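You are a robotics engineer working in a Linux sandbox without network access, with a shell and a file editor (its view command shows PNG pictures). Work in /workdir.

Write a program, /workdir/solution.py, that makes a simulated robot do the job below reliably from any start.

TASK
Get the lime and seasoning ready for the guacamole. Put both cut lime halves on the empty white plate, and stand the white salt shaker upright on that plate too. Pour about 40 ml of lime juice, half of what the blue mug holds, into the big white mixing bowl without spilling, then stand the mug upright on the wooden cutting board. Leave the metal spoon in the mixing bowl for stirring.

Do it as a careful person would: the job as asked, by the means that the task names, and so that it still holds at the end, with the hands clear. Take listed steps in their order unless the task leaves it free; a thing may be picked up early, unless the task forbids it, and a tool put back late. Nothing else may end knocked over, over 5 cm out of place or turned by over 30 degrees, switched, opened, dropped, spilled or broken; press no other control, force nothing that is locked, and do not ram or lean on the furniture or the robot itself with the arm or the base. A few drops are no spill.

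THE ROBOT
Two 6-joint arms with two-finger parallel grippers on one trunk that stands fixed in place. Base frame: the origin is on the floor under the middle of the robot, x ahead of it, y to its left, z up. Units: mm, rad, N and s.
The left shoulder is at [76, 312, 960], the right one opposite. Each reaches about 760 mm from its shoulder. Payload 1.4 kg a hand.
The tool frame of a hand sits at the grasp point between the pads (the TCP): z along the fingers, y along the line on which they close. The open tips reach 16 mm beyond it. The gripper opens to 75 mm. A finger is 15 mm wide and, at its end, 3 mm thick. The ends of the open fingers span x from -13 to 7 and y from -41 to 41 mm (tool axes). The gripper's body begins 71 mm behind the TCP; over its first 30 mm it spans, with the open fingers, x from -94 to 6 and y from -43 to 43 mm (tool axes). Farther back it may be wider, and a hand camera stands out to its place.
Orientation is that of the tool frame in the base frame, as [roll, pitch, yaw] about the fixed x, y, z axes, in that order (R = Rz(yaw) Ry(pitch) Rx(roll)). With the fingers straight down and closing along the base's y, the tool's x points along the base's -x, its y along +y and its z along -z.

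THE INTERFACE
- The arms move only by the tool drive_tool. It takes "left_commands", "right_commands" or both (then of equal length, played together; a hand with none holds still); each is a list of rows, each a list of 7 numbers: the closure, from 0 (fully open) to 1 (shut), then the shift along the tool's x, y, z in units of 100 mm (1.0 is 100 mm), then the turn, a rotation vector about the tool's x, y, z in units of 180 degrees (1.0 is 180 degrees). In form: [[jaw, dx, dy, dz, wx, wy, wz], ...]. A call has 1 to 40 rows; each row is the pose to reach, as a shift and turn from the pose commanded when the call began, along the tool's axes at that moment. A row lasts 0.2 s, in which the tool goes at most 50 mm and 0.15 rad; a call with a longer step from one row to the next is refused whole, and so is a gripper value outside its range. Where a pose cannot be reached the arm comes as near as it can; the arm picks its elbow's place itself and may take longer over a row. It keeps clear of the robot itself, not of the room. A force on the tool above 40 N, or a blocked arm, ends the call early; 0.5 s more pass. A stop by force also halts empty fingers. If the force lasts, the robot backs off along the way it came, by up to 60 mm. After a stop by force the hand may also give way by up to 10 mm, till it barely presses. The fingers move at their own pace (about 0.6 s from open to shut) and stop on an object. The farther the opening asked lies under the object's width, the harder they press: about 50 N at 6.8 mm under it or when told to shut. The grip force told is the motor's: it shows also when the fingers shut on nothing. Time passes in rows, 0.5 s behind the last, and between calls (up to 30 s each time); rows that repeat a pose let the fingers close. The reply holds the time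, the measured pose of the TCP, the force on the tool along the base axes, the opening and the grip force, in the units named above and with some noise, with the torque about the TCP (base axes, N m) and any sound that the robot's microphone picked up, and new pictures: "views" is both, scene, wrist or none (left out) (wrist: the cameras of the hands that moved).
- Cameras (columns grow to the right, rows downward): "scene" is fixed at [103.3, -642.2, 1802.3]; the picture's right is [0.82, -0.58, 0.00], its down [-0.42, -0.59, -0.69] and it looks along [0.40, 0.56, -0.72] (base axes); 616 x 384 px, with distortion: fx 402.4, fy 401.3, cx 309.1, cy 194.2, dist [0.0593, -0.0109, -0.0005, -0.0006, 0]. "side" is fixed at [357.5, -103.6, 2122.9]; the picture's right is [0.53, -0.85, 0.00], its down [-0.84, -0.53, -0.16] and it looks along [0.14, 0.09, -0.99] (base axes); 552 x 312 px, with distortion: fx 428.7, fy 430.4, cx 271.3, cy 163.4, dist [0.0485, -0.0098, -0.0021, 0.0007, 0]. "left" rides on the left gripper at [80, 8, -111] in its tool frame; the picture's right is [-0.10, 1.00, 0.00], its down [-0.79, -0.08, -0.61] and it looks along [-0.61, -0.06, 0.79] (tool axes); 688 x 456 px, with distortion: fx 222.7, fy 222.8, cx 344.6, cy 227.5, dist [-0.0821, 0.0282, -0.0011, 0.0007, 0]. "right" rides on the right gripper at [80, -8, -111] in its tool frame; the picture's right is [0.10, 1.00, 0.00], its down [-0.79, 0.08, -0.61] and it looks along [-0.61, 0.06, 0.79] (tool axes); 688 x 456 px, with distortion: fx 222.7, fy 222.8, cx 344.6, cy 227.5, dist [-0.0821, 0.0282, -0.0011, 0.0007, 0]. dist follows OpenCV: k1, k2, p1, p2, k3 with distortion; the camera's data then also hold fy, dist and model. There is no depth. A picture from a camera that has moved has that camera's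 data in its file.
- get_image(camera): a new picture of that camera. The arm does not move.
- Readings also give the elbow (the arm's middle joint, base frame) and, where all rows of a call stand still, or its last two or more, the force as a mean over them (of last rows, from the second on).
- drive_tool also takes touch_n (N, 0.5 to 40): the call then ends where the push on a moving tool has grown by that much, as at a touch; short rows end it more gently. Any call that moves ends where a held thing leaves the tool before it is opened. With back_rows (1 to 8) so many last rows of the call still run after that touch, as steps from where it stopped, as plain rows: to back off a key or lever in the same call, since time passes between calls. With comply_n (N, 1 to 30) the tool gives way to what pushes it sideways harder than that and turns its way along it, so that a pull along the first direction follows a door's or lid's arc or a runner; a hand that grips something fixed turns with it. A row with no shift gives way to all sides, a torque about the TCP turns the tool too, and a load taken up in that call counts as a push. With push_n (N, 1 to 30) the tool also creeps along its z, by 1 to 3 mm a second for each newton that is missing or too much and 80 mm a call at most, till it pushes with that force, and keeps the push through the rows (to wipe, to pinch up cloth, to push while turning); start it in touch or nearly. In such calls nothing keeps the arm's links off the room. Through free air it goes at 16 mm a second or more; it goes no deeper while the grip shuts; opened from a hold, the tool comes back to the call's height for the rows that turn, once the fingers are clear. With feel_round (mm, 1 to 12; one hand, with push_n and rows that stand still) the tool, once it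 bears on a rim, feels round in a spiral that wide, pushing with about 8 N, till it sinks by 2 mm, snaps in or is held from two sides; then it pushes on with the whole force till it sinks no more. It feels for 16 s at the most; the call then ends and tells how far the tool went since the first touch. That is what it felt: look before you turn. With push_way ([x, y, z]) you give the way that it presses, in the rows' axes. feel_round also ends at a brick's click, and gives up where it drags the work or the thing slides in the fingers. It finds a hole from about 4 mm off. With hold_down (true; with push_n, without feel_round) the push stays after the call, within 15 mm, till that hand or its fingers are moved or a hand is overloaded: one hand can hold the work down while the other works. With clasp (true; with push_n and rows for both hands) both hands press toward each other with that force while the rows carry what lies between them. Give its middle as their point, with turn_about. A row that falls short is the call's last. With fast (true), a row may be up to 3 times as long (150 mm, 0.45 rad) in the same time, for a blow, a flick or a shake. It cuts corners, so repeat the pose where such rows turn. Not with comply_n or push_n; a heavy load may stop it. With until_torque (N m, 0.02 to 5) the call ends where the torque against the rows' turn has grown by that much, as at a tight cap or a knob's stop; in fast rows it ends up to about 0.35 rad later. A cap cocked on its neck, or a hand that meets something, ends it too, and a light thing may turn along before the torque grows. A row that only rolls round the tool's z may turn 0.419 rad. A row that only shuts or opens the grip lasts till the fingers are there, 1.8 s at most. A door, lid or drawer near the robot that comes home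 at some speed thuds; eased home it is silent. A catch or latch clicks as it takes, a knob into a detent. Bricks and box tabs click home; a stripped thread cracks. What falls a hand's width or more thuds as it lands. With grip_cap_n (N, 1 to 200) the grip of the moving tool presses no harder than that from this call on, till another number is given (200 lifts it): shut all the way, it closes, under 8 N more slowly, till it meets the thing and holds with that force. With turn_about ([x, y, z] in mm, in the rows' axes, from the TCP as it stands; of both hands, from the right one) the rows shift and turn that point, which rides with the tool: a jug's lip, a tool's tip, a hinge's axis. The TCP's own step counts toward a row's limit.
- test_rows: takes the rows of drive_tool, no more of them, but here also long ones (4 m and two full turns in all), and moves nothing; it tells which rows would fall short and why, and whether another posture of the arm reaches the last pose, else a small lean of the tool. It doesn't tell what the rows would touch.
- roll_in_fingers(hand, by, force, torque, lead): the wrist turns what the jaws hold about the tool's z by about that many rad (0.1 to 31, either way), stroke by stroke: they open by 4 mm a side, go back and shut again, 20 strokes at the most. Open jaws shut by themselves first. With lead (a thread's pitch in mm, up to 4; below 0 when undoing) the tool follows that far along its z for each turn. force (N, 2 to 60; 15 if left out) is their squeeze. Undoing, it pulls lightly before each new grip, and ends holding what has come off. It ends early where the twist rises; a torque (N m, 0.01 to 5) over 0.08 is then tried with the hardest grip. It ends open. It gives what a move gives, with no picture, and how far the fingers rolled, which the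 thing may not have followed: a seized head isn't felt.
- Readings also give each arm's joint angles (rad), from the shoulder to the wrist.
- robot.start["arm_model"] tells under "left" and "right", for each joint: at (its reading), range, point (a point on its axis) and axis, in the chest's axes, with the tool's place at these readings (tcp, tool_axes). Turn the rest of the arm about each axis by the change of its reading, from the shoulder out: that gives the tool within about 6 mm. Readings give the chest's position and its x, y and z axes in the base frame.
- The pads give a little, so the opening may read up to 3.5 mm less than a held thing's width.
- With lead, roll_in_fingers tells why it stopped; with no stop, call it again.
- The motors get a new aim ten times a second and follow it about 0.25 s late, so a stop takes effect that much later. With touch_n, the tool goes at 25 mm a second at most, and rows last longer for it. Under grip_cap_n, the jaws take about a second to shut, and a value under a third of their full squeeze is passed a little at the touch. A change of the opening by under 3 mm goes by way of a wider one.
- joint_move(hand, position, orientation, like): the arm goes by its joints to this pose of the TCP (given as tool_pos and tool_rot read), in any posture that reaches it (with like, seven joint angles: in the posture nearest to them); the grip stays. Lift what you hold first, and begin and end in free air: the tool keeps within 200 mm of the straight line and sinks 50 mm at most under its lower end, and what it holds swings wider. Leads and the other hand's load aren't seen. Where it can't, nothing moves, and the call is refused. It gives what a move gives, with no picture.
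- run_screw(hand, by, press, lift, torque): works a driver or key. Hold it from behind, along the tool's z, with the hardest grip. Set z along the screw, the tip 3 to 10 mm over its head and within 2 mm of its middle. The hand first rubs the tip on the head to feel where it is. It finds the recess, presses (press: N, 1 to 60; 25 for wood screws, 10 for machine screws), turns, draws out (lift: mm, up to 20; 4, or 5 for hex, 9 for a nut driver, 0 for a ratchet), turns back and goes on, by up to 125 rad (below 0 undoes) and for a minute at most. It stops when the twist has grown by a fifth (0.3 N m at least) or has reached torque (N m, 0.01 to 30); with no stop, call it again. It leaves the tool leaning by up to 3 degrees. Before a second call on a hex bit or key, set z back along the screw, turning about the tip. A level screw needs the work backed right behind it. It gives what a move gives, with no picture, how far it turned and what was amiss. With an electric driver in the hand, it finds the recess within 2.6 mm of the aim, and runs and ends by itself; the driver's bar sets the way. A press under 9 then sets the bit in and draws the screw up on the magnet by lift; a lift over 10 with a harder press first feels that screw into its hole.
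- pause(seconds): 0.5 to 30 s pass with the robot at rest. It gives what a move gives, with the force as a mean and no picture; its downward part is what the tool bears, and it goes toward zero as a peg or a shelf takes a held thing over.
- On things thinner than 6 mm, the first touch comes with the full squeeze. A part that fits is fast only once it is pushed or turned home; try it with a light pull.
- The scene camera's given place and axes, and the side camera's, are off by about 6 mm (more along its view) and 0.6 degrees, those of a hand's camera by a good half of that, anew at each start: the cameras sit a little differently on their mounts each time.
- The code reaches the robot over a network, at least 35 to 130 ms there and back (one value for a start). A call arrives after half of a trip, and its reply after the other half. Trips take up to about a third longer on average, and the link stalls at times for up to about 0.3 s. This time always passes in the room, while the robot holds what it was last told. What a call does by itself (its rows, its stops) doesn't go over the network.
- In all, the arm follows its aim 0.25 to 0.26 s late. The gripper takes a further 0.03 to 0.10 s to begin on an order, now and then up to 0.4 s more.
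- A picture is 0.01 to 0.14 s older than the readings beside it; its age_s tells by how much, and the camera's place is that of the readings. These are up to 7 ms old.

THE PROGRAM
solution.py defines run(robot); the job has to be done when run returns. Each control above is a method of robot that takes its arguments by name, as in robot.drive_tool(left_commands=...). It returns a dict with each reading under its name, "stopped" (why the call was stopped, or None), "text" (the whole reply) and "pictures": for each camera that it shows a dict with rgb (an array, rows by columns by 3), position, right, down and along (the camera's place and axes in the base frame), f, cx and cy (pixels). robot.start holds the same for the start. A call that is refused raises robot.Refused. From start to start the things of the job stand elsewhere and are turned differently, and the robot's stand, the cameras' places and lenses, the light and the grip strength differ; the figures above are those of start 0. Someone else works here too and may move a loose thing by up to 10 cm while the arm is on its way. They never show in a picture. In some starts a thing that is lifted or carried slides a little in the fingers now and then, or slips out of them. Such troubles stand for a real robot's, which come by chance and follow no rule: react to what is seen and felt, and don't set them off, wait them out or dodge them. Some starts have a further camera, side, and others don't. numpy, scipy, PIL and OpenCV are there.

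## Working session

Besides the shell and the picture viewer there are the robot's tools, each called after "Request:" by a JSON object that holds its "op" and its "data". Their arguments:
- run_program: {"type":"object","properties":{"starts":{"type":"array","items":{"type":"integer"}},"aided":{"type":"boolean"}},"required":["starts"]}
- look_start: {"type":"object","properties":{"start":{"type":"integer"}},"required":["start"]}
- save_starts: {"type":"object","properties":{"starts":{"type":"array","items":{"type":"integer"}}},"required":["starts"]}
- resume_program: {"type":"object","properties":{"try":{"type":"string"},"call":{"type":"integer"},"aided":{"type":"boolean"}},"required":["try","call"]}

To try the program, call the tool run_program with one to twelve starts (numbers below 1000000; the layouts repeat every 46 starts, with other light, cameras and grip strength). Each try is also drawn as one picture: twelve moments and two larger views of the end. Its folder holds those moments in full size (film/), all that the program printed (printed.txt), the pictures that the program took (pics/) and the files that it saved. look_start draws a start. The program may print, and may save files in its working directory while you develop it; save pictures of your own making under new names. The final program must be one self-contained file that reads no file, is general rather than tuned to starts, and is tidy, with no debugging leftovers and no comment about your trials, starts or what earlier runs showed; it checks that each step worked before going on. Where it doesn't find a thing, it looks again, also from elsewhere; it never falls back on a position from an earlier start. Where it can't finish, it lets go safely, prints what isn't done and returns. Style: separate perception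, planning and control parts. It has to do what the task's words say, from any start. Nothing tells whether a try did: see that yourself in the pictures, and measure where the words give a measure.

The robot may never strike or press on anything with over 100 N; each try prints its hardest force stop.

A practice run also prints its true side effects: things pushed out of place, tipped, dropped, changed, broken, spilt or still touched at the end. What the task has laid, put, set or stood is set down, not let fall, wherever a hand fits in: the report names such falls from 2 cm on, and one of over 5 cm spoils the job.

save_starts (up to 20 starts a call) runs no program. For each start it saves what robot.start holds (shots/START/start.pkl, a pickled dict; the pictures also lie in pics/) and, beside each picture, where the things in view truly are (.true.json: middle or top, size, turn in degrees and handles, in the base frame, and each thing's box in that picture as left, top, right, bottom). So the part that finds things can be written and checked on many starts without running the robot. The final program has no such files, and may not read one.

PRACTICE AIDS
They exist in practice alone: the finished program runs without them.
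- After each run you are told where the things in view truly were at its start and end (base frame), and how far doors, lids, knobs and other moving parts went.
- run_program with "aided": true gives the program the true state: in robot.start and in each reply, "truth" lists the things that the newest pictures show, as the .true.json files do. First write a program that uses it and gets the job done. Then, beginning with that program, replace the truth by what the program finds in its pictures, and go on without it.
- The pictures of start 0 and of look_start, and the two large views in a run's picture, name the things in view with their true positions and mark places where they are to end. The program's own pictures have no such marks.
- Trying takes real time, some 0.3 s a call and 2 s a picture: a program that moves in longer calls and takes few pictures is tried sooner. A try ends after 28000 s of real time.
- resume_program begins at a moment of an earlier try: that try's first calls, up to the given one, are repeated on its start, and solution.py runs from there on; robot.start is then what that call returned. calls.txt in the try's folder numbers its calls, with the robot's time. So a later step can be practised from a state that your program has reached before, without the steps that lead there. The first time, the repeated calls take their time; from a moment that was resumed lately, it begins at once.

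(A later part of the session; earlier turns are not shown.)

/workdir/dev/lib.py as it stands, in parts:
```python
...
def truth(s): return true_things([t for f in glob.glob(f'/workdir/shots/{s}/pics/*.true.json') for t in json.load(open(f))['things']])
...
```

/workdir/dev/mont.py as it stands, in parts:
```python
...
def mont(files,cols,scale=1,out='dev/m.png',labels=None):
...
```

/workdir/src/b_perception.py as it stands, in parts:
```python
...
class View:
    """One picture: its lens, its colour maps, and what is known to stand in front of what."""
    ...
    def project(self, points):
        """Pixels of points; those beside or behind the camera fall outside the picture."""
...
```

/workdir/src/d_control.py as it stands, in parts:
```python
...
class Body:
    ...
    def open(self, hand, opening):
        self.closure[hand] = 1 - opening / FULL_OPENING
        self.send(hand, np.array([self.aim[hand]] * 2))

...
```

```bash
cd /workdir && cat src/d_control.py src/e_job.py; cat dev/hook.py dev/x1.py dev/x2.py dev/lib.py dev/build.sh dev/mont.py dev/t2.py dev/t3.py; ls runs
```

```text
# ======================================================================================
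# CONTROL: ways become rows for the robot; what the soft joints fall short is made up for
# ======================================================================================

JOINT_FRICTION = np.array([0.12, 0.35, 0.1, 0.3, 0.2, 0.2]) * DEG
MOST_TRIM = 2.0 * DEG


class Stopped(Trouble):
    """The robot ended a move early."""


class Body:
    """Moves the arms and the fingers, and keeps the world's readings fresh."""

    def __init__(self, robot, world):
        self.robot, self.world = robot, world
        self.note(robot.start)
        self.aim = dict(world.read)
        self.trim = {hand: np.zeros(6) for hand in HANDS}
        self.closure = {hand: 0.0 for hand in HANDS}
        self.cameras = [name for name in ("scene", "side") if name in robot.start["pictures"]]
        for hand in HANDS:
            world.mounts[hand] = inverse(world.read[hand]) @ camera_pose(robot.start["pictures"][hand])

    def note(self, reply):
        self.reply = reply
        for hand in HANDS:
            if hand + "_tool_pos" in reply:
                pose = shift(reply[hand + "_tool_pos"])
                pose[:3, :3] = Rotation.from_euler("xyz", reply[hand + "_tool_rot"]).as_matrix()
                self.world.note_arm(hand, pose, reply[hand + "_width"])

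    def picture(self, camera):
        view = View(camera, self.robot.get_image(camera=camera)["pictures"][camera])
        if camera in HANDS:
            self.world.note_arm(camera, view.given @ inverse(self.world.mounts[camera]), self.world.opening[camera])
        return view

    def wait(self, seconds):
        self.note(self.robot.pause(seconds=seconds))

    def send(self, hand, poses, **options):
        """Drive through poses, as the robot reads them, one for each row."""
        for first in range(0, len(poses), 40):
            steps = inverse(self.aim[hand]) @ poses[first:first + 40]
            turns = Rotation.from_matrix(steps[:, :3, :3]).as_rotvec()
            rows = np.c_[np.full(len(steps), self.closure[hand]), steps[:, :3, 3] / 100, turns / np.pi]
            try:
                self.note(self.robot.drive_tool(**{hand + "_commands": rows.tolist()}, **options))
            except self.robot.Refused as refusal:
                raise Trouble(f"the robot refused a move: {refusal}") from refusal
            self.aim[hand] = self.aim[hand] @ steps[-1]
            if self.reply["stopped"]:
                self.aim[hand], self.trim[hand] = self.world.read[hand], np.zeros(6)
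                raise Stopped(str(self.reply["stopped"]))

    def glide(self, hand, poses, pace, **options):
        """Drive along poses at so many mm a row, easing in and out."""
        poses = np.concatenate([[self.aim[hand]], poses])
        twists = np.array([twist_between(a, b) for a, b in zip(poses, poses[1:])])
        sizes = np.maximum(np.linalg.norm(twists[:, :3], axis=1), 300 * np.linalg.norm(twists[:, 3:], axis=1)) + 1e-6
        way = np.r_[0, np.cumsum(sizes)]
        count = int(way[-1] / pace) + 2
        speeds = np.minimum(np.minimum(np.arange(count) + 1, count - np.arange(count)), 2)
        stations = np.cumsum(speeds) / speeds.sum() * way[-1]
        index = np.clip(np.searchsorted(way, stations) - 1, 0, len(twists) - 1)
        rows = [nudged(poses[i], twists[i] * (station - way[i]) / sizes[i]) for i, station in zip(index, stations)]
        self.send(hand, np.array(rows + rows[-1:]), **options)

    def follow(self, hand, path, pace, keep_trim=False):
        """Drive along a way of true joint angles."""
        arm = self.world.arm(hand)
        if not keep_trim:
            self.trim[hand] = JOINT_FRICTION * np.sign(path[-1] - path[max(0, len(path) - 4)])
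        fading = np.linspace(1, 0, len(path))[:, None]
        lead = arm.true_angles(self.aim[hand]) - path[0]
        self.glide(hand, arm.read_pose(path + fading * lead + (1 - fading) * self.trim[hand]), pace)

    def settle(self, hand, goal, tolerance=1.2, tries=3):
        """Aim beyond a tool pose till the readings are there; tell the mm that are left."""
        arm = self.world.arm(hand)
        angles = arm.solve(goal)[0]
        for attempt in range(tries + 1):
            miss = twist_between(self.world.tool(hand), goal)
            if attempt == tries or np.linalg.norm(miss[:3]) + 40 * np.linalg.norm(miss[3:]) < tolerance + 0.4:
                break
            lead = arm.true_angles(self.aim[hand]) - self.world.angles(hand)
            self.trim[hand] = np.clip(lead, -MOST_TRIM, MOST_TRIM)
            self.glide(hand, arm.read_pose(angles + self.trim[hand])[None], 8)
        return np.linalg.norm(miss[:3])

    def open(self, hand, opening):
        self.closure[hand] = 1 - opening / FULL_OPENING
        self.send(hand, np.array([self.aim[hand]] * 2))

    def squeeze(self, hand, force):
        """Shut the fingers with this force; tell their opening."""
        self.closure[hand] = 1.0
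        self.send(hand, np.array([self.aim[hand]] * 3), grip_cap_n=force)
        return self.world.opening[hand]


# ======================================================================================
# THE JOB: each step is done, checked, and tried anew where the check fails
# ======================================================================================


class Job:
    def __init__(self, robot):
        self.world = World()
        self.body = Body(robot, self.world)

    # ---- seeing

    def look(self, *cameras):
        """Take pictures and follow up things that have moved; tell how surely each thing is seen."""
        world = self.world
        views = [self.body.picture(camera) for camera in cameras]
        sureness = world.absorb_all(views)
        doubted = [name for name, sure in sureness.items() if sure < -0.05 and not world.holders[name]]
        if doubted:
            views += [self.body.picture(camera) for camera in self.body.cameras if camera not in cameras]
            for name in doubted:
                world.look_for(name, views, world.place(name), 130)
            sureness = world.absorb_all(views)
        self.views = views
        return sureness

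    def survey(self):
        views = [self.body.picture(camera) for camera in (*self.body.cameras, *HANDS)]
        for view in views[-2:]:
            self.world.calibrate_mount(view)
        self.views = views
        return self.world.survey(views)

    # ---- moving

    def rise(self):
        """Bring the hands up from wherever they hang, and park them."""
        for hand in HANDS:
            arm, tool = self.world.arm(hand), self.world.tool(hand)
            stops = [PARKED[hand]]
            if tool[2, 3] < BOARD_TOP + 60:
                options = hand_pose([tool[0, 3] - 10, tool[1, 3], BOARD_TOP + 60], 0.0, np.arange(10, 60, 5) * DEG)
                stops.insert(0, options[np.argmax(np.minimum(arm.solve(options)[1], 5))])
            for stop in stops:
                self.body.follow(hand, straight_way(arm, self.world.tool(hand), stop), 35)

    def travel(self, hand, tool, without=()):
        path = Planner(self.world, hand, without).route(tool, self.world.opening[hand])
        self.body.follow(hand, path, 24 if self.world.load_of(hand) else 36)

    def slide(self, hand, tool, pace=12, tries=3):
        """Go straight to a tool pose; tell the mm that are left."""
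        self.body.follow(hand, straight_way(self.world.arm(hand), self.world.tool(hand), tool), pace, keep_trim=True)
        return self.body.settle(hand, tool, tries=tries)

    def park(self, hand):
        if np.linalg.norm(self.world.tool(hand)[:3, 3] - PARKED[hand][:3, 3]) > 40:
            self.travel(hand, PARKED[hand])

    # ---- taking and setting down

    def approach(self, name, hand, tool):
        """Bring the open fingers round a thing, looking twice on the way."""
        world, planned = self.world, self.world.pose(name)
        for other in HANDS:
            if other != hand:
                self.park(other)
        self.body.open(hand, GRIPS[kind_of(name)].opening)
        self.travel(hand, backed_off(tool, HOVER))
        for distance in (25, 0):
            sure = self.look(hand).get(name, 0)
            moved = world.pose(name) @ inverse(planned)
            aim = shift(world.place(name) - planned[:3, 3]) @ tool if name == "mug" else moved @ tool
            if sure < 0.05 or np.linalg.norm(aim[:3, 3] - tool[:3, 3]) > 12:
                raise Trouble(f"the {name} isn't where it was")
            self.slide(hand, backed_off(aim, distance))
        return aim

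    def take(self, name, hand, tool):
        world, grip = self.world, GRIPS[kind_of(name)]
        self.approach(name, hand, tool)
        width = self.body.squeeze(hand, grip.force)
        if not grip.widths[0] < width < grip.widths[1]:
            raise Trouble(f"the fingers shut to {width:.0f} mm on the {name}")
        tool = world.tool(hand)
        world.put_in_hand(name, hand, inverse(tool) @ world.pose(name))
        self.slide(hand, shift(14 * UP) @ backed_off(tool, 5), 8, tries=0)
        self.slide(hand, backed_off(tool, HOVER), 20, tries=0)
        self.look(hand)

    def set_down(self, name, spots):
        world = self.world
        hand = world.holders[name]
        pose, cost = Planner(world, hand).setting(name, world.in_hand(name), *spots())
        if not np.isfinite(cost):
            raise Trouble(f"there is no place for the {name} in reach")
        self.travel(hand, backed_off(pose @ inverse(world.in_hand(name)), HOVER))
        self.look(hand)
        pose, cost = Planner(world, hand).setting(name, world.in_hand(name), *spots())
        self.slide(hand, backed_off(pose @ inverse(world.in_hand(name)), 18))
        self.look(hand)
        self.slide(hand, pose @ inverse(world.in_hand(name)), 6, tries=2)
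        self.let_go(hand, pose)

    def let_go(self, hand, pose):
        name = self.world.load_of(hand)
        self.body.open(hand, GRIPS[kind_of(name)].release)
        self.world.put(name, pose, 4.0)
        self.slide(hand, backed_off(self.world.tool(hand), HOVER), 14, tries=0)
        return self.look(hand)


# ---------------------------------------------------------------- dev hook
import pickle, time, traceback, copy
np.set_printoptions(precision=1, suppress=True, linewidth=200)
LOG = open('log.txt', 'w')
def log(*a): print(*a, file=LOG, flush=True)
def _wrap(cls, name, before=None, after=None):
    old = getattr(cls, name)
    def new(self, *a, **k):
        if before: before(self, *a, **k)
        r = old(self, *a, **k)
        if after: after(self, r, *a, **k)
        return r
    setattr(cls, name, new)
JL = open('joints.pkl', 'wb')
COUNT = dict(calls=0, pics=0)
def _draw(w, v, k=1):
    im = np.ascontiguousarray(np.uint8(np.clip(v.rgb[..., ::-1], 0, 255)))
    z = np.zeros((6, len(w.mean)))
    for m in w.thing_marks(v, {n: z for n in list(w.anchors) + ['camera']}):
        px, st = v.trace(m.points, m.normals); sc = np.linalg.norm(st, axis=1)
        miss, step = v.find_edges(m.colour, px, unit(st), np.clip(2 * sc, 3, 7))
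        for a, o, s, c in zip(px, miss, step, sc):
            im[int(a[1] + .5), int(a[0] + .5)] = (255, 0, 255) if s < .1 else (0, 255, 0) if abs(o) < max(1.5, 1.8 * c) else (0, 0, 255)
    return im
def _pic(self, v, camera):
    COUNT['pics'] += 1; COUNT['calls'] += 1; v.n = COUNT['calls']
def _abs_before(w, v):
    v.before = {h: w.tool(h) for h in HANDS}
    pickle.dump((w.__dict__, v.name, v.raw), open(f'w{v.n:03d}.pkl', 'wb')) if not getattr(v, 'saved', 0) else 0
    v.saved = 1
def _abs(w, fits, v):
    d = twist_between(v.before[v.name], w.tool(v.name)) if v.name in HANDS else np.zeros(6)
    log(f"  see {v.n} {v.name} dtool {d[:3]} {d[3:] / DEG}", ' '.join(f"{n[:3]}:{a:.2f}/{b:.2f}" for n, (a, b) in fits.items()))
    for n, h in w.holders.items():
        if h: log(f"    held {n} foot {w.place(n)} tilt {tilt_of(w.pose(n)) / DEG:.1f} moved {w.mean[w.slots[n]][:3]} {w.mean[w.slots[n]][3:] / DEG}")
    cv2.imwrite(f'v{v.n:03d}.jpg', _draw(w, v), [1, 93])
def _view(v, r, name, picture): v.raw = picture
def _note(b, r, reply):
    if 'truth' in reply and reply['truth']: COUNT['truth'] = reply['truth']
def _send(b, r, h, poses, **k):
    R = b.reply; t = b.world.tool(h)
    pickle.dump((COUNT['calls'], h, poses, b.world.read[h], R[h + '_joint angles'], b.world.load_of(h), R[h + '_force']), JL); JL.flush()
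    log(f"    call {COUNT['calls']} t={R['t']} {h[0]} rows {len(poses)} at {t[:3, 3]} p{np.arccos(-t[2, 2]) / DEG:.0f} lead {(b.aim[h] - b.world.read[h])[:3, 3]} F {R[h + '_force']} w {R[h + '_width']} g {R[h + '_gripper_force']}", k or '')
class _Robot:
    def __init__(s, r): s.r = r; s.start = r.start; s.Refused = r.Refused
    def get_image(s, **k): return s.r.get_image(**k)
    def __getattr__(s, n):
        def f(**k):
            r = getattr(s.r, n)(**k); COUNT['calls'] += 1
            extra = [l for l in r['text'].split('\n') if l.strip() and not l.startswith(('t:', 'left_', 'right_', 'chest', 'Done', 'truth', 'left joints allow', 'right joints allow'))]
            if r['stopped'] or extra: log('    !!', r['stopped'], ' | '.join(extra)[:400])
            return r
        return f
_wrap(View, '__init__', None, _view); _wrap(Body, 'picture', None, _pic); _wrap(World, 'absorb', _abs_before, _abs); _wrap(Body, 'note', None, _note); _wrap(Body, 'send', None, _send)
_wrap(Body, 'settle', None, lambda b, r, h, g, **k: log(f"   settled {twist_between(b.world.tool(h), g)[:3]}"))
_wrap(World, 'search', None, lambda w, r, n, *a, **k: log(f"  search {n} {r[0][:3, 3]} yaw {bearing(r[0][:3, 0]) / DEG:.0f} merit {r[1]:.2f}"))
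for _n in ('take', 'set_down', 'let_go', 'park', 'survey', 'pour', 'recover', 'lay_spoon', 'hang_spoon'):
    if hasattr(Job, _n): _wrap(Job, _n, (lambda n: lambda j, *a, **k: log(n.upper(), *[x for x in a if isinstance(x, str)], f"cpu {time.process_time():.0f}"))(_n))
def dump(j):
    w = j.world
    for n in w.anchors: log('  world', n, w.place(n), f"yaw {bearing(w.pose(n)[:3, 0]) / DEG:.0f} tilt {tilt_of(w.pose(n)) / DEG:.0f}")
    for h in HANDS: log('  arm', h, w.mean[w.slots[h + ' arm']] / np.r_[[DEG] * 6, 1, 1, 1, [DEG] * 3], 'mount', w.mean[w.slots[h]][:3])


def run(robot):
    j = Job(_Robot(robot)); w = j.world
    try:
        j.rise(); log(j.survey()); dump(j)
        for n in sorted(LIMES, key=lambda n: w.place(n)[0]) + ['salt']:
            spots = lambda: plate_spots(w, n)
            c, h, t = plan_grasp(w, n, lambda pl, ih: pl.setting(n, ih, *spots())[1])
            log('plan', n, c, h)
            j.take(n, h, t); j.set_down(n, spots)
        j.park(h); j.look('scene', h); dump(j)
    except Exception:
        log(traceback.format_exc()); print(traceback.format_exc())


def run(robot):
    j = Job(_Robot(robot)); w = j.world
    try:
        j.rise(); log(j.survey()); dump(j)
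        c, h, t = plan_grasp(w, 'mug', lambda pl, ih: plan_pour(pl, ih)[1])
        home = w.pose('mug')
        j.take('mug', h, t)
        j.look('scene', 'side')
        P, c = plan_pour(Planner(w, h), w.in_hand('mug')); log(P, c)
        j.travel(h, P.pose(48 * DEG) @ inverse(w.in_hand('mug')))
        j.look(h, 'scene', 'side')
        for a in (55, 60, 63, 66, 69, 72, 75.7):
            log('TILT', a)
            j.slide(h, P.pose(a * DEG) @ inverse(w.in_hand('mug')), 6, tries=1)
            j.look(h, 'side'); j.body.wait(2); j.look(h, 'scene')
        j.slide(h, P.pose(48 * DEG) @ inverse(w.in_hand('mug')), 10, tries=0)
        j.look(h, 'scene', 'side')
        j.set_down('mug', lambda: board_spots(w, 'mug', home[:3, 3]))
        j.park(h); j.look('scene', 'side', h); dump(j)
    except Exception:
        log(traceback.format_exc()); print(traceback.format_exc())
import glob,pickle,json,time,sys
for f in sorted(glob.glob('/workdir/src/*.py')):exec(compile(open(f).read(),f,'exec'))
sys.path.insert(0,'/workdir/dev')
from mont import mont
np.set_printoptions(precision=1,suppress=True,linewidth=200)
def start(s): return pickle.load(open(f'/workdir/shots/{s}/start.pkl','rb'))
def rpose(r,h):
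    p=shift(r[h+'_tool_pos']);p[:3,:3]=Rotation.from_euler('xyz',r[h+'_tool_rot']).as_matrix();return p
def true_things(L):
    K={'cutting board':'board','mixing bowl':'bowl','side plate':'plate','salt shaker':'salt','mug':'mug','lime half':'lime','spoon':'spoon'};T={}
    L=sorted({(t['name'],tuple(t['centre'])):t for t in L if 'centre' in t and t['name'] in K}.items())
    for _,t in L:
        k=K[t['name']];yaw=float(t['yaw'])*DEG;p=np.r_[np.array(t['centre'][:2],float),t['foot_top_z'][0]]
        if k=='lime':k=LIMES[LIMES[0] in T]
        if k=='mug':p=p-19*level(yaw)
        if k=='spoon':p=p+63*level(yaw)
        if k=='board':yaw=1*DEG
        T[k]=shift(p)@spin(2,yaw if k in('mug','spoon','board') else 0)
    if 'board' not in T and 'bowl' in T:T['board']=shift(T['bowl'][:3,3]+[-86,-30,-20])@spin(2,DEG)
    return T
def truth(s): return true_things([t for f in glob.glob(f'/workdir/shots/{s}/pics/*.true.json') for t in json.load(open(f))['things']])
def draw(w,v,k=2):
    im=cv2.resize(np.uint8(np.clip(v.rgb[...,::-1],0,255)),None,fx=k,fy=k,interpolation=cv2.INTER_CUBIC)
    w.prepare(v);z=np.zeros((6,len(w.mean)))
    for m in w.thing_marks(v,{n:z for n in list(w.anchors)+['camera']}):
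        px,st=v.trace(m.points,m.normals);sc=np.linalg.norm(st,axis=1);miss,step=v.find_edges(m.colour,px,unit(st),np.clip(2*sc,3,7))
        for a,o,s,c in zip(px,miss,step,sc):cv2.circle(im,tuple(((a+.5)*k).astype(int)),1,(255,0,255) if s<.1 else (0,255,0) if abs(o)<max(1.5,1.8*c) else (0,0,255),-1)
    return im
#!/bin/bash
# build.sh [dev files appended]
cd /workdir; cat src/*.py "$@" > solution.py
import sys,cv2,numpy as np
def mont(files,cols,scale=1,out='dev/m.png',labels=None):
    ims=[cv2.imread(f) if isinstance(f,str) else f for f in files]
    ims=[cv2.resize(i,None,fx=scale,fy=scale,interpolation=cv2.INTER_CUBIC if scale>1 else cv2.INTER_AREA) for i in ims]
    h=max(i.shape[0] for i in ims);w=max(i.shape[1] for i in ims)
    rows=(len(ims)+cols-1)//cols
    M=np.zeros((rows*h,cols*w,3),np.uint8)
    for k,i in enumerate(ims):
        r,c=divmod(k,cols);M[r*h:r*h+i.shape[0],c*w:c*w+i.shape[1]]=i
        lab=labels[k] if labels else (files[k][-28:] if isinstance(files[k],str) else '')
        cv2.putText(M,str(lab),(c*w+3,r*h+14),0,0.45,(0,255,255),1)
    cv2.imwrite(out,M)
if __name__=='__main__':
    mont(sys.argv[4:],int(sys.argv[2]),float(sys.argv[3]),sys.argv[1])
exec(open('/workdir/dev/lib.py').read())
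def truth_world(s):
    w=World()
    for h in HANDS:w.note_arm(h,PARKED[h],75.)
    for n,p in truth(s).items():w.put(n,p,1.)
    return w
def desc(h,t):
    if t is None:return '-'
    z=t[:3,2];return f"{h[0]} p{np.arccos(-z[2])/DEG:.0f} h{wrap(bearing(z)-bearing(t[:3,3]-ARM_BASE[h]))/DEG:.0f}"
if __name__=='__main__':
  for s in eval(sys.argv[1]):
    w=truth_world(s);o=[];t0=time.time()
    for n in (*LIMES,'salt'):
        spots=plate_spots(w,n)
        c,h,t=plan_grasp(w,n,lambda pl,ih:pl.setting(n,ih,*spots)[1])
        if h:
            ih=inverse(t)@w.pose(n);p,c2=Planner(w,h,[n]).setting(n,ih,*spots);w.put(n,p,1.)
            o.append(f"{n[:3]} {c:.2f} {desc(h,t)} > {c2:.2f} {desc(h,p@inverse(ih))}")
        else:
            c,h,t=plan_grasp(w,n,lambda pl,ih:0);o.append(f"{n[:3]} NONE pick {c:.2f} {desc(h,t)}");w.forget(n)
    c,h,t=plan_grasp(w,'mug',lambda pl,ih:0);o.append(f"mug {c:.2f} {desc(h,t)}")
    print(s,f"{time.time()-t0:.0f}s",' | '.join(o),flush=True)
exec(open('/workdir/dev/t2.py').read().split("if __name__")[0])
for s in eval(sys.argv[1]):
    w=truth_world(s);t0=time.time()
    for n in (*LIMES,'salt'):w.forget(n)
    H=min(HANDS,key=lambda h:np.linalg.norm(w.place('bowl')-ARM_BASE[h]));off=wrap(bearing(w.pose('mug')[:3,0])-bearing(ARM_BASE[H]-w.place('mug')))/DEG
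    c,h,t=plan_grasp(w,'mug',lambda pl,ih:plan_pour(pl,ih)[1]);tag='direct'
    if not h:
        w.put('mug',w.pose('mug')@spin(2,-off*DEG));c,h,t=plan_grasp(w,'mug',lambda pl,ih:plan_pour(pl,ih)[1]);tag='TURNED'
    if not h:print(s,'NONE');continue
    ih=inverse(t)@w.pose('mug');P,c2=plan_pour(Planner(w,h,['mug']),ih);tp=P.pose(76*DEG)@inverse(ih)
    print(s,f"{tag} {H[0]} {off:.0f} {time.time()-t0:.0f}s {c:.2f} {desc(h,t)} > {c2:.2f} {desc(h,tp)} lip {(P.lip-w.place('bowl')-96*UP).round()} way {P.way/DEG:.0f} dist {np.linalg.norm((w.place('bowl')-ARM_BASE[h])[:2]):.0f}",flush=True)
004_start0
005_start0
005_start15
005_start36
005_start9
006_start0
007_start38
```

```bash
cd /workdir && ls runs/007_start38 runs/007_start38/pics | tr '\n' ' ' | cut -c1-3000; echo; cat runs/007_start38/calls.txt | cut -c1-150 | sed -n 20,112p
```

```text
runs/007_start38: calls.txt film film.png joints.pkl log.txt pics printed.txt solution.py v004.jpg v005.jpg v006.jpg v007.jpg v010.jpg v011.jpg v012.jpg v015.jpg v016.jpg v017.jpg v025.jpg v026.jpg v027.jpg v028.jpg v029.jpg v031.jpg v032.jpg v033.jpg v036.jpg v037.jpg v039.jpg v040.jpg v043.jpg v044.jpg v046.jpg v047.jpg v050.jpg v051.jpg v053.jpg v054.jpg v057.jpg v058.jpg v060.jpg v061.jpg v064.jpg v065.jpg v067.jpg v068.jpg v071.jpg v072.jpg v074.jpg v075.jpg v078.jpg v079.jpg v081.jpg v082.jpg v084.jpg v085.jpg v086.jpg v088.jpg v089.jpg v090.jpg v095.jpg v096.jpg v097.jpg v103.jpg v104.jpg v105.jpg v107.jpg v108.jpg v109.jpg w004.pkl w005.pkl w006.pkl w007.pkl w010.pkl w011.pkl w012.pkl w015.pkl w016.pkl w017.pkl w025.pkl w026.pkl w027.pkl w028.pkl w029.pkl w031.pkl w032.pkl w033.pkl w036.pkl w037.pkl w039.pkl w040.pkl w043.pkl w044.pkl w046.pkl w047.pkl w050.pkl w051.pkl w053.pkl w054.pkl w057.pkl w058.pkl w060.pkl w061.pkl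 w064.pkl w065.pkl w067.pkl w068.pkl w071.pkl w072.pkl w074.pkl w075.pkl w078.pkl w079.pkl w081.pkl w082.pkl w084.pkl w085.pkl w086.pkl w088.pkl w089.pkl w090.pkl w095.pkl w096.pkl w097.pkl w103.pkl w104.pkl w105.pkl w107.pkl w108.pkl w109.pkl  runs/007_start38/pics: 000_left.json 000_left.png 000_right.json 000_right.png 000_scene.json 000_scene.png 000_side.json 000_side.png 005_scene.json 005_scene.png 006_side.json 006_side.png 007_left.json 007_left.png 008_right.json 008_right.png 012_right.json 012_right.png 013_scene.json 013_scene.png 014_side.json 014_side.png 018_right.json 018_right.png 019_scene.json 019_scene.png 020_side.json 020_side.png 030_right.json 030_right.png 031_scene.json 031_scene.png 032_side.json 032_side.png 033_scene.json 033_scene.png 034_side.json 034_side.png 037_right.json 037_right.png 038_scene.json 038_scene.png 039_side.json 039_side.png 043_right.json 043_right.png 044_side.json 044_side.png 047_right.json 047_right.png 048_scene.json 048_scene.png 051_right.json 051_right.png 052_side.json 052_side.png 055_right.json 055_right.png 056_scene.json 056_scene.png 059_right.json 059_right.png 060_side.json 060_side.png 063_right.json 063_right.png 064_scene.json 064_scene.png 067_right.json 067_right.png 068_side.json 068_side.png 071_right.json 071_right.png 072_scene.json 072_scene.png 075_right.json 075_right.png 076_side.json 076_side.png 079_right.json 079_right.png 080_scene.json 080_scene.png 083_right.json 083_right.png 084_side.json 084_side.png 087_right.json 087_right.png 088_scene.json 088_scene.png 091_right.json 091_right.png 092_side.json 092_side.png 095_right.json 095_right.png 096_scene.json 096_scene.png 098_right.json 098_right.png 099_scene.json 099_scene.png 100_side.json 100_side.png 102_right.json 102_right.png 103_scene.json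 103_scene.png 104_side.json 104_side.png 110_right.json 110_right.png 111_scene.json 111_scene.png 112_side.json 112_side.png 119_right.json 119_right.png 120_scene.json 120_scene.png 121_side.json 121_side.png 123_scene.json 123_scene.png 1

20 46.5 s drive_tool
21 47.6 s drive_tool
22 49.2 s drive_tool
23 50.8 s drive_tool
24 52.4 s drive_tool
25 52.4 s get_image
26 53.3 s get_image
27 53.4 s get_image
28 57.8 s get_image
29 57.9 s get_image
30 65.3 s drive_tool
31 65.3 s get_image
32 65.4 s get_image
33 65.5 s get_image
34 71.0 s drive_tool
35 72.8 s drive_tool
36 72.9 s get_image
37 73.0 s get_image
38 76.9 s pause
39 77.0 s get_image
40 77.0 s get_image
41 80.5 s drive_tool
42 81.6 s drive_tool
43 81.7 s get_image
44 81.8 s get_image
45 85.7 s pause
46 85.7 s get_image
47 85.9 s get_image
48 88.9 s drive_tool
49 90.1 s drive_tool
50 90.2 s get_image
51 90.3 s get_image
52 94.5 s pause
53 94.6 s get_image
54 94.6 s get_image
55 98.0 s drive_tool
56 99.2 s drive_tool
57 99.2 s get_image
58 99.3 s get_image
59 103.2 s pause
60 103.3 s get_image
61 103.4 s get_image
62 106.4 s drive_tool
63 107.5 s drive_tool
64 107.7 s get_image
65 107.8 s get_image
66 111.7 s pause
67 111.8 s get_image
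68 111.9 s get_image
69 115.0 s drive_tool
70 116.2 s drive_tool
71 116.3 s get_image
72 116.4 s get_image
73 120.4 s pause
74 120.5 s get_image
75 120.6 s get_image
76 123.7 s drive_tool
77 124.8 s drive_tool
78 125.0 s get_image
79 125.1 s get_image
80 129.0 s pause
81 129.1 s get_image
82 129.2 s get_image
83 134.5 s drive_tool
84 134.6 s get_image
85 134.7 s get_image
86 134.8 s get_image
87 141.3 s drive_tool
88 141.4 s get_image
89 142.2 s get_image
90 142.3 s get_image
91 148.3 s drive_tool
92 149.6 s drive_tool
93 150.7 s drive_tool
94 151.9 s drive_tool
95 152.0 s get_image
96 152.6 s get_image
97 152.7 s get_image
98 158.3 s drive_tool
99 159.4 s drive_tool
100 160.6 s drive_tool
101 162.2 s drive_tool
102 164.2 s drive_tool
103 164.3 s get_image
104 165.1 s get_image
105 165.2 s get_image
106 172.9 s drive_tool
107 173.0 s get_image
108 173.1 s get_image
109 173.2 s get_image
```

```bash
cd /workdir && rm -f dev/m.png; P=runs/007_start38/pics; python dev/mont.py dev/m.png 3 0.66 $P/012_right.png $P/030_right.png $P/037_right.png $P/047_right.png $P/055_right.png $P/063_right.png $P/071_right.png $P/079_right.png $P/087_right.png $P/095_right.png $P/098_right.png $P/119_right.png
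```

```text
(no output)
```

View /workdir/dev/m.png

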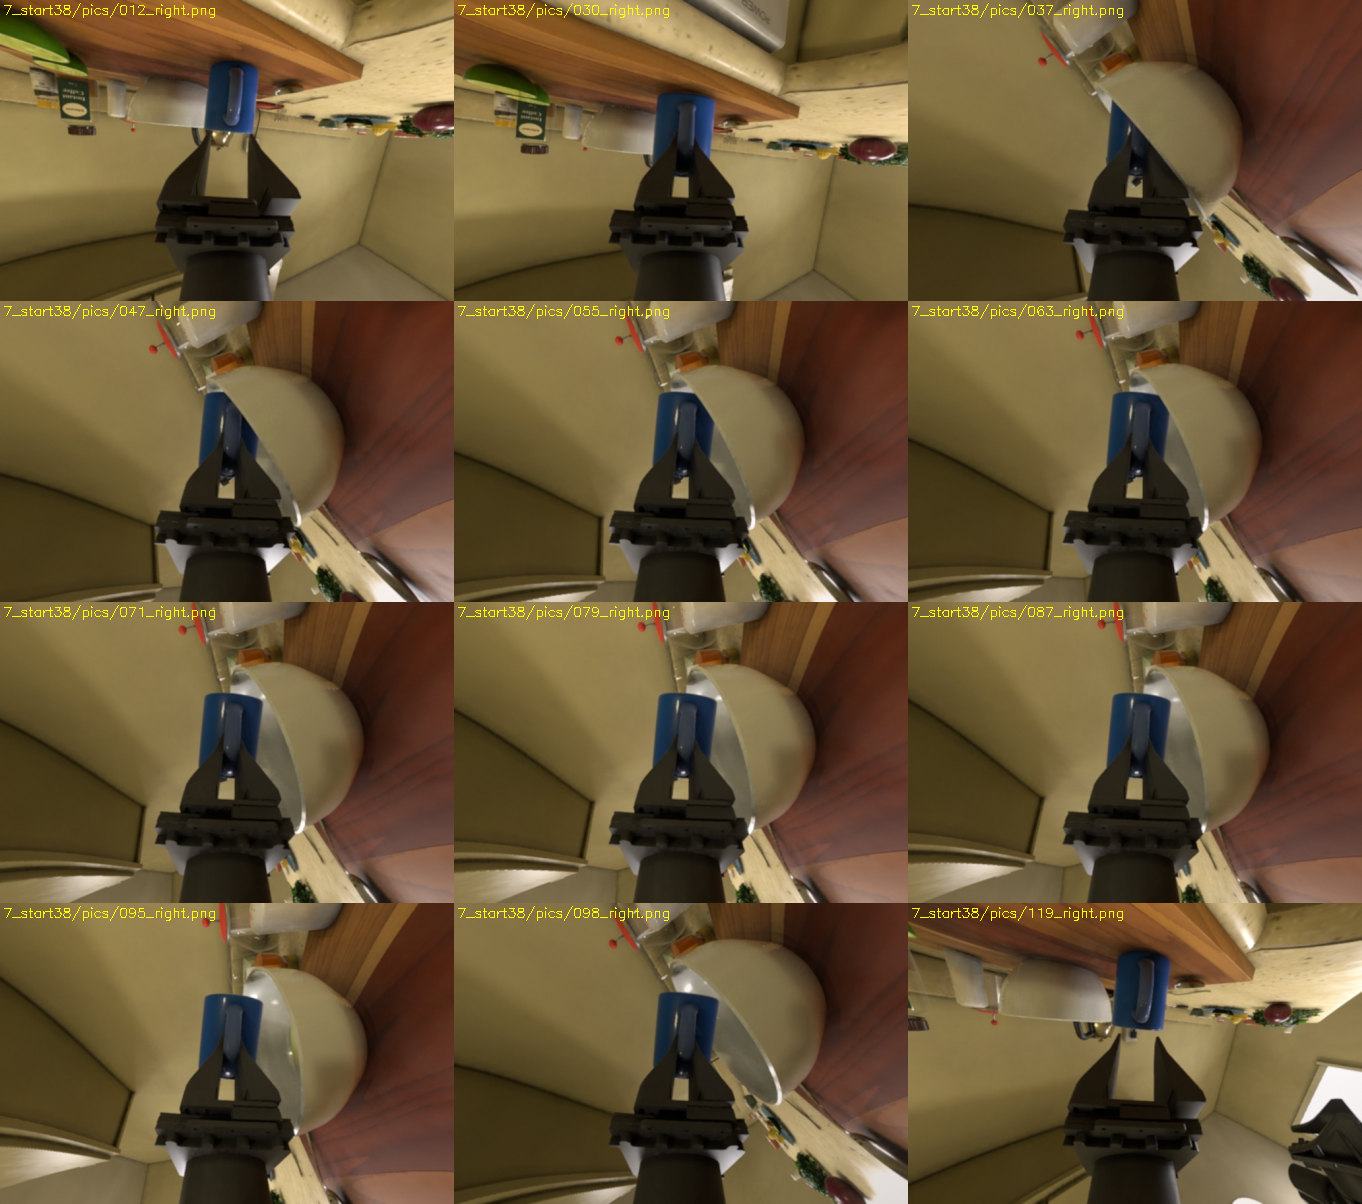

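```bash
cd /workdir && rm -f dev/m.png; cat > dev/v1.py <<'E'
exec(open('/workdir/dev/lib.py').read())
P='runs/007_start38/pics/'
import os
b=truth(38)['bowl'][:3,3]+[-30,0,70]
ims=[];labs=[]
for n in ['005_scene','048_scene','064_scene','072_scene','080_scene','088_scene','096_scene','099_scene','123_scene','006_side','044_side','060_side','068_side','076_side','084_side','092_side','100_side','124_side']:
    d=json.load(open(P+n+'.json'));im=cv2.imread(P+n+'.png');d['rgb']=im
    v=View('x',d);c=v.project(b[None])[0].astype(int)
    ims.append(im[max(0,c[1]-48):c[1]+48,max(0,c[0]-55):c[0]+55]);labs.append(n)
mont(ims,5,2.5,labels=labs)
E
python dev/v1.py; grep -n "TILT\|held" runs/007_start38/log.txt | awk '/TILT/{print} /held/{l=$0} /TILT/{print l}' | cut -c1-130; cat runs/007_start38/pics/096_scene.json
```

```text
80:TILT 55
79:    held mug foot [735.6 -66.  992.3] tilt 46.8 moved [ 0.1  2.1 -2.7] [0.1 1.3 0.9]
92:TILT 60
91:    held mug foot [ 741.6  -76.2 1011.6] tilt 55.0 moved [ 0.2  2.4 -2.8] [-0.1  1.4  0.7]
104:TILT 63
103:    held mug foot [ 744.2  -77.  1022.8] tilt 60.1 moved [ 0.3  2.6 -2.8] [-0.2  1.5  0.7]
116:TILT 66
115:    held mug foot [ 745.5  -76.1 1028.9] tilt 63.1 moved [ 0.5  2.7 -2.9] [-0.4  1.7  0.7]
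128:TILT 69
127:    held mug foot [ 748.   -75.  1040.3] tilt 65.9 moved [ 0.6  2.9 -2.9] [-0.6  1.9  0.6]
140:TILT 72
139:    held mug foot [ 747.9  -75.2 1042.4] tilt 69.0 moved [ 0.8  3.  -3. ] [-0.8  2.   0.6]
152:TILT 75.7
151:    held mug foot [ 747.8  -75.7 1046.9] tilt 71.8 moved [ 1.   3.1 -3. ] [-1.   2.1  0.6]
{"position": [526.4, 838.8, 1676.7], "right": [-0.9985, -0.0548, 0.0], "down": [-0.0305, 0.5562, -0.8305], "along": [0.0455, -0.8293, -0.557], "f": 509.3, "cx": 309.1, "cy": 194.2, "fy": 508.0, "dist": [0.0593, -0.0109, -0.0005, -0.0006, 0], "model": "radial", "age_s": 0.018}
```

View /workdir/dev/m.png

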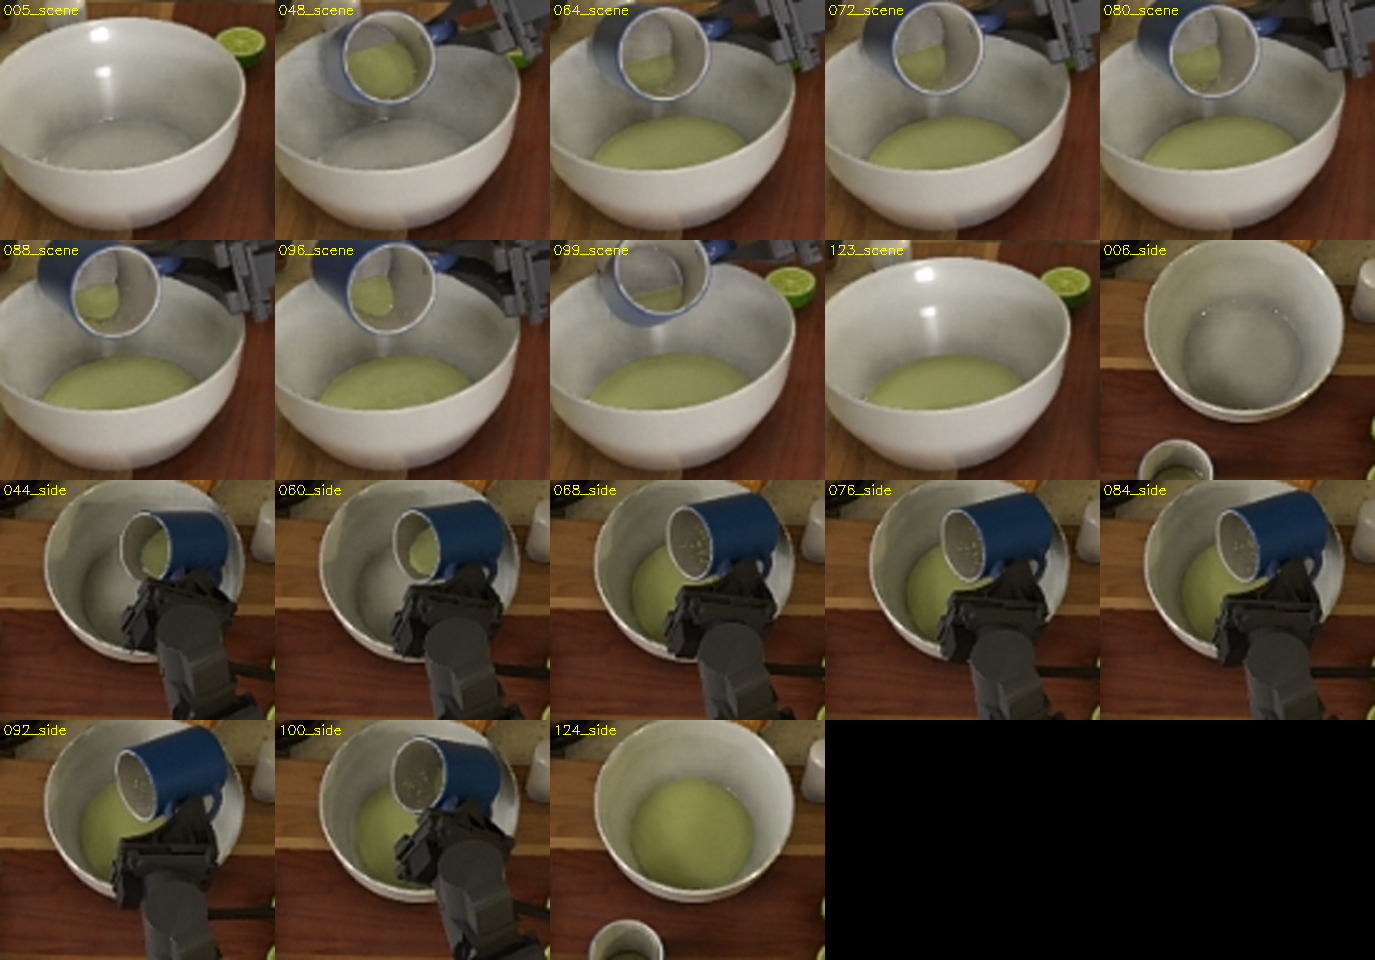

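```bash
cd /workdir && rm -f dev/m.png; ls runs/007_start38/film; cat > dev/v1.py <<'E'
exec(open('/workdir/dev/lib.py').read())
P='runs/007_start38/pics/'
import os
b=np.array([745,-20,1050.])
ims=[];labs=[]
for n in ['038_scene','048_scene','056_scene','064_scene','072_scene','080_scene','088_scene','096_scene','099_scene','103_scene','039_side','044_side','052_side','060_side','068_side','076_side','084_side','092_side','100_side','104_side']:
    d=json.load(open(P+n+'.json'));im=cv2.imread(P+n+'.png');d['rgb']=im
    v=View('x',d);c=v.project(b[None])[0].astype(int)
    ims.append(np.uint8(np.clip(im[max(0,c[1]-30):c[1]+30,max(0,c[0]-28):c[0]+28]*1.4,0,255)));labs.append(n)
mont(ims,5,5,labels=labs)
E
python dev/v1.py; cat runs/007_start38/printed.txt
```

```text
00_0s.png
01_24s.png
02_38s.png
03_58s.png
04_71s.png
05_86s.png
06_95s.png
07_112s.png
08_121s.png
09_142s.png
10_162s.png
11_173s.png
```

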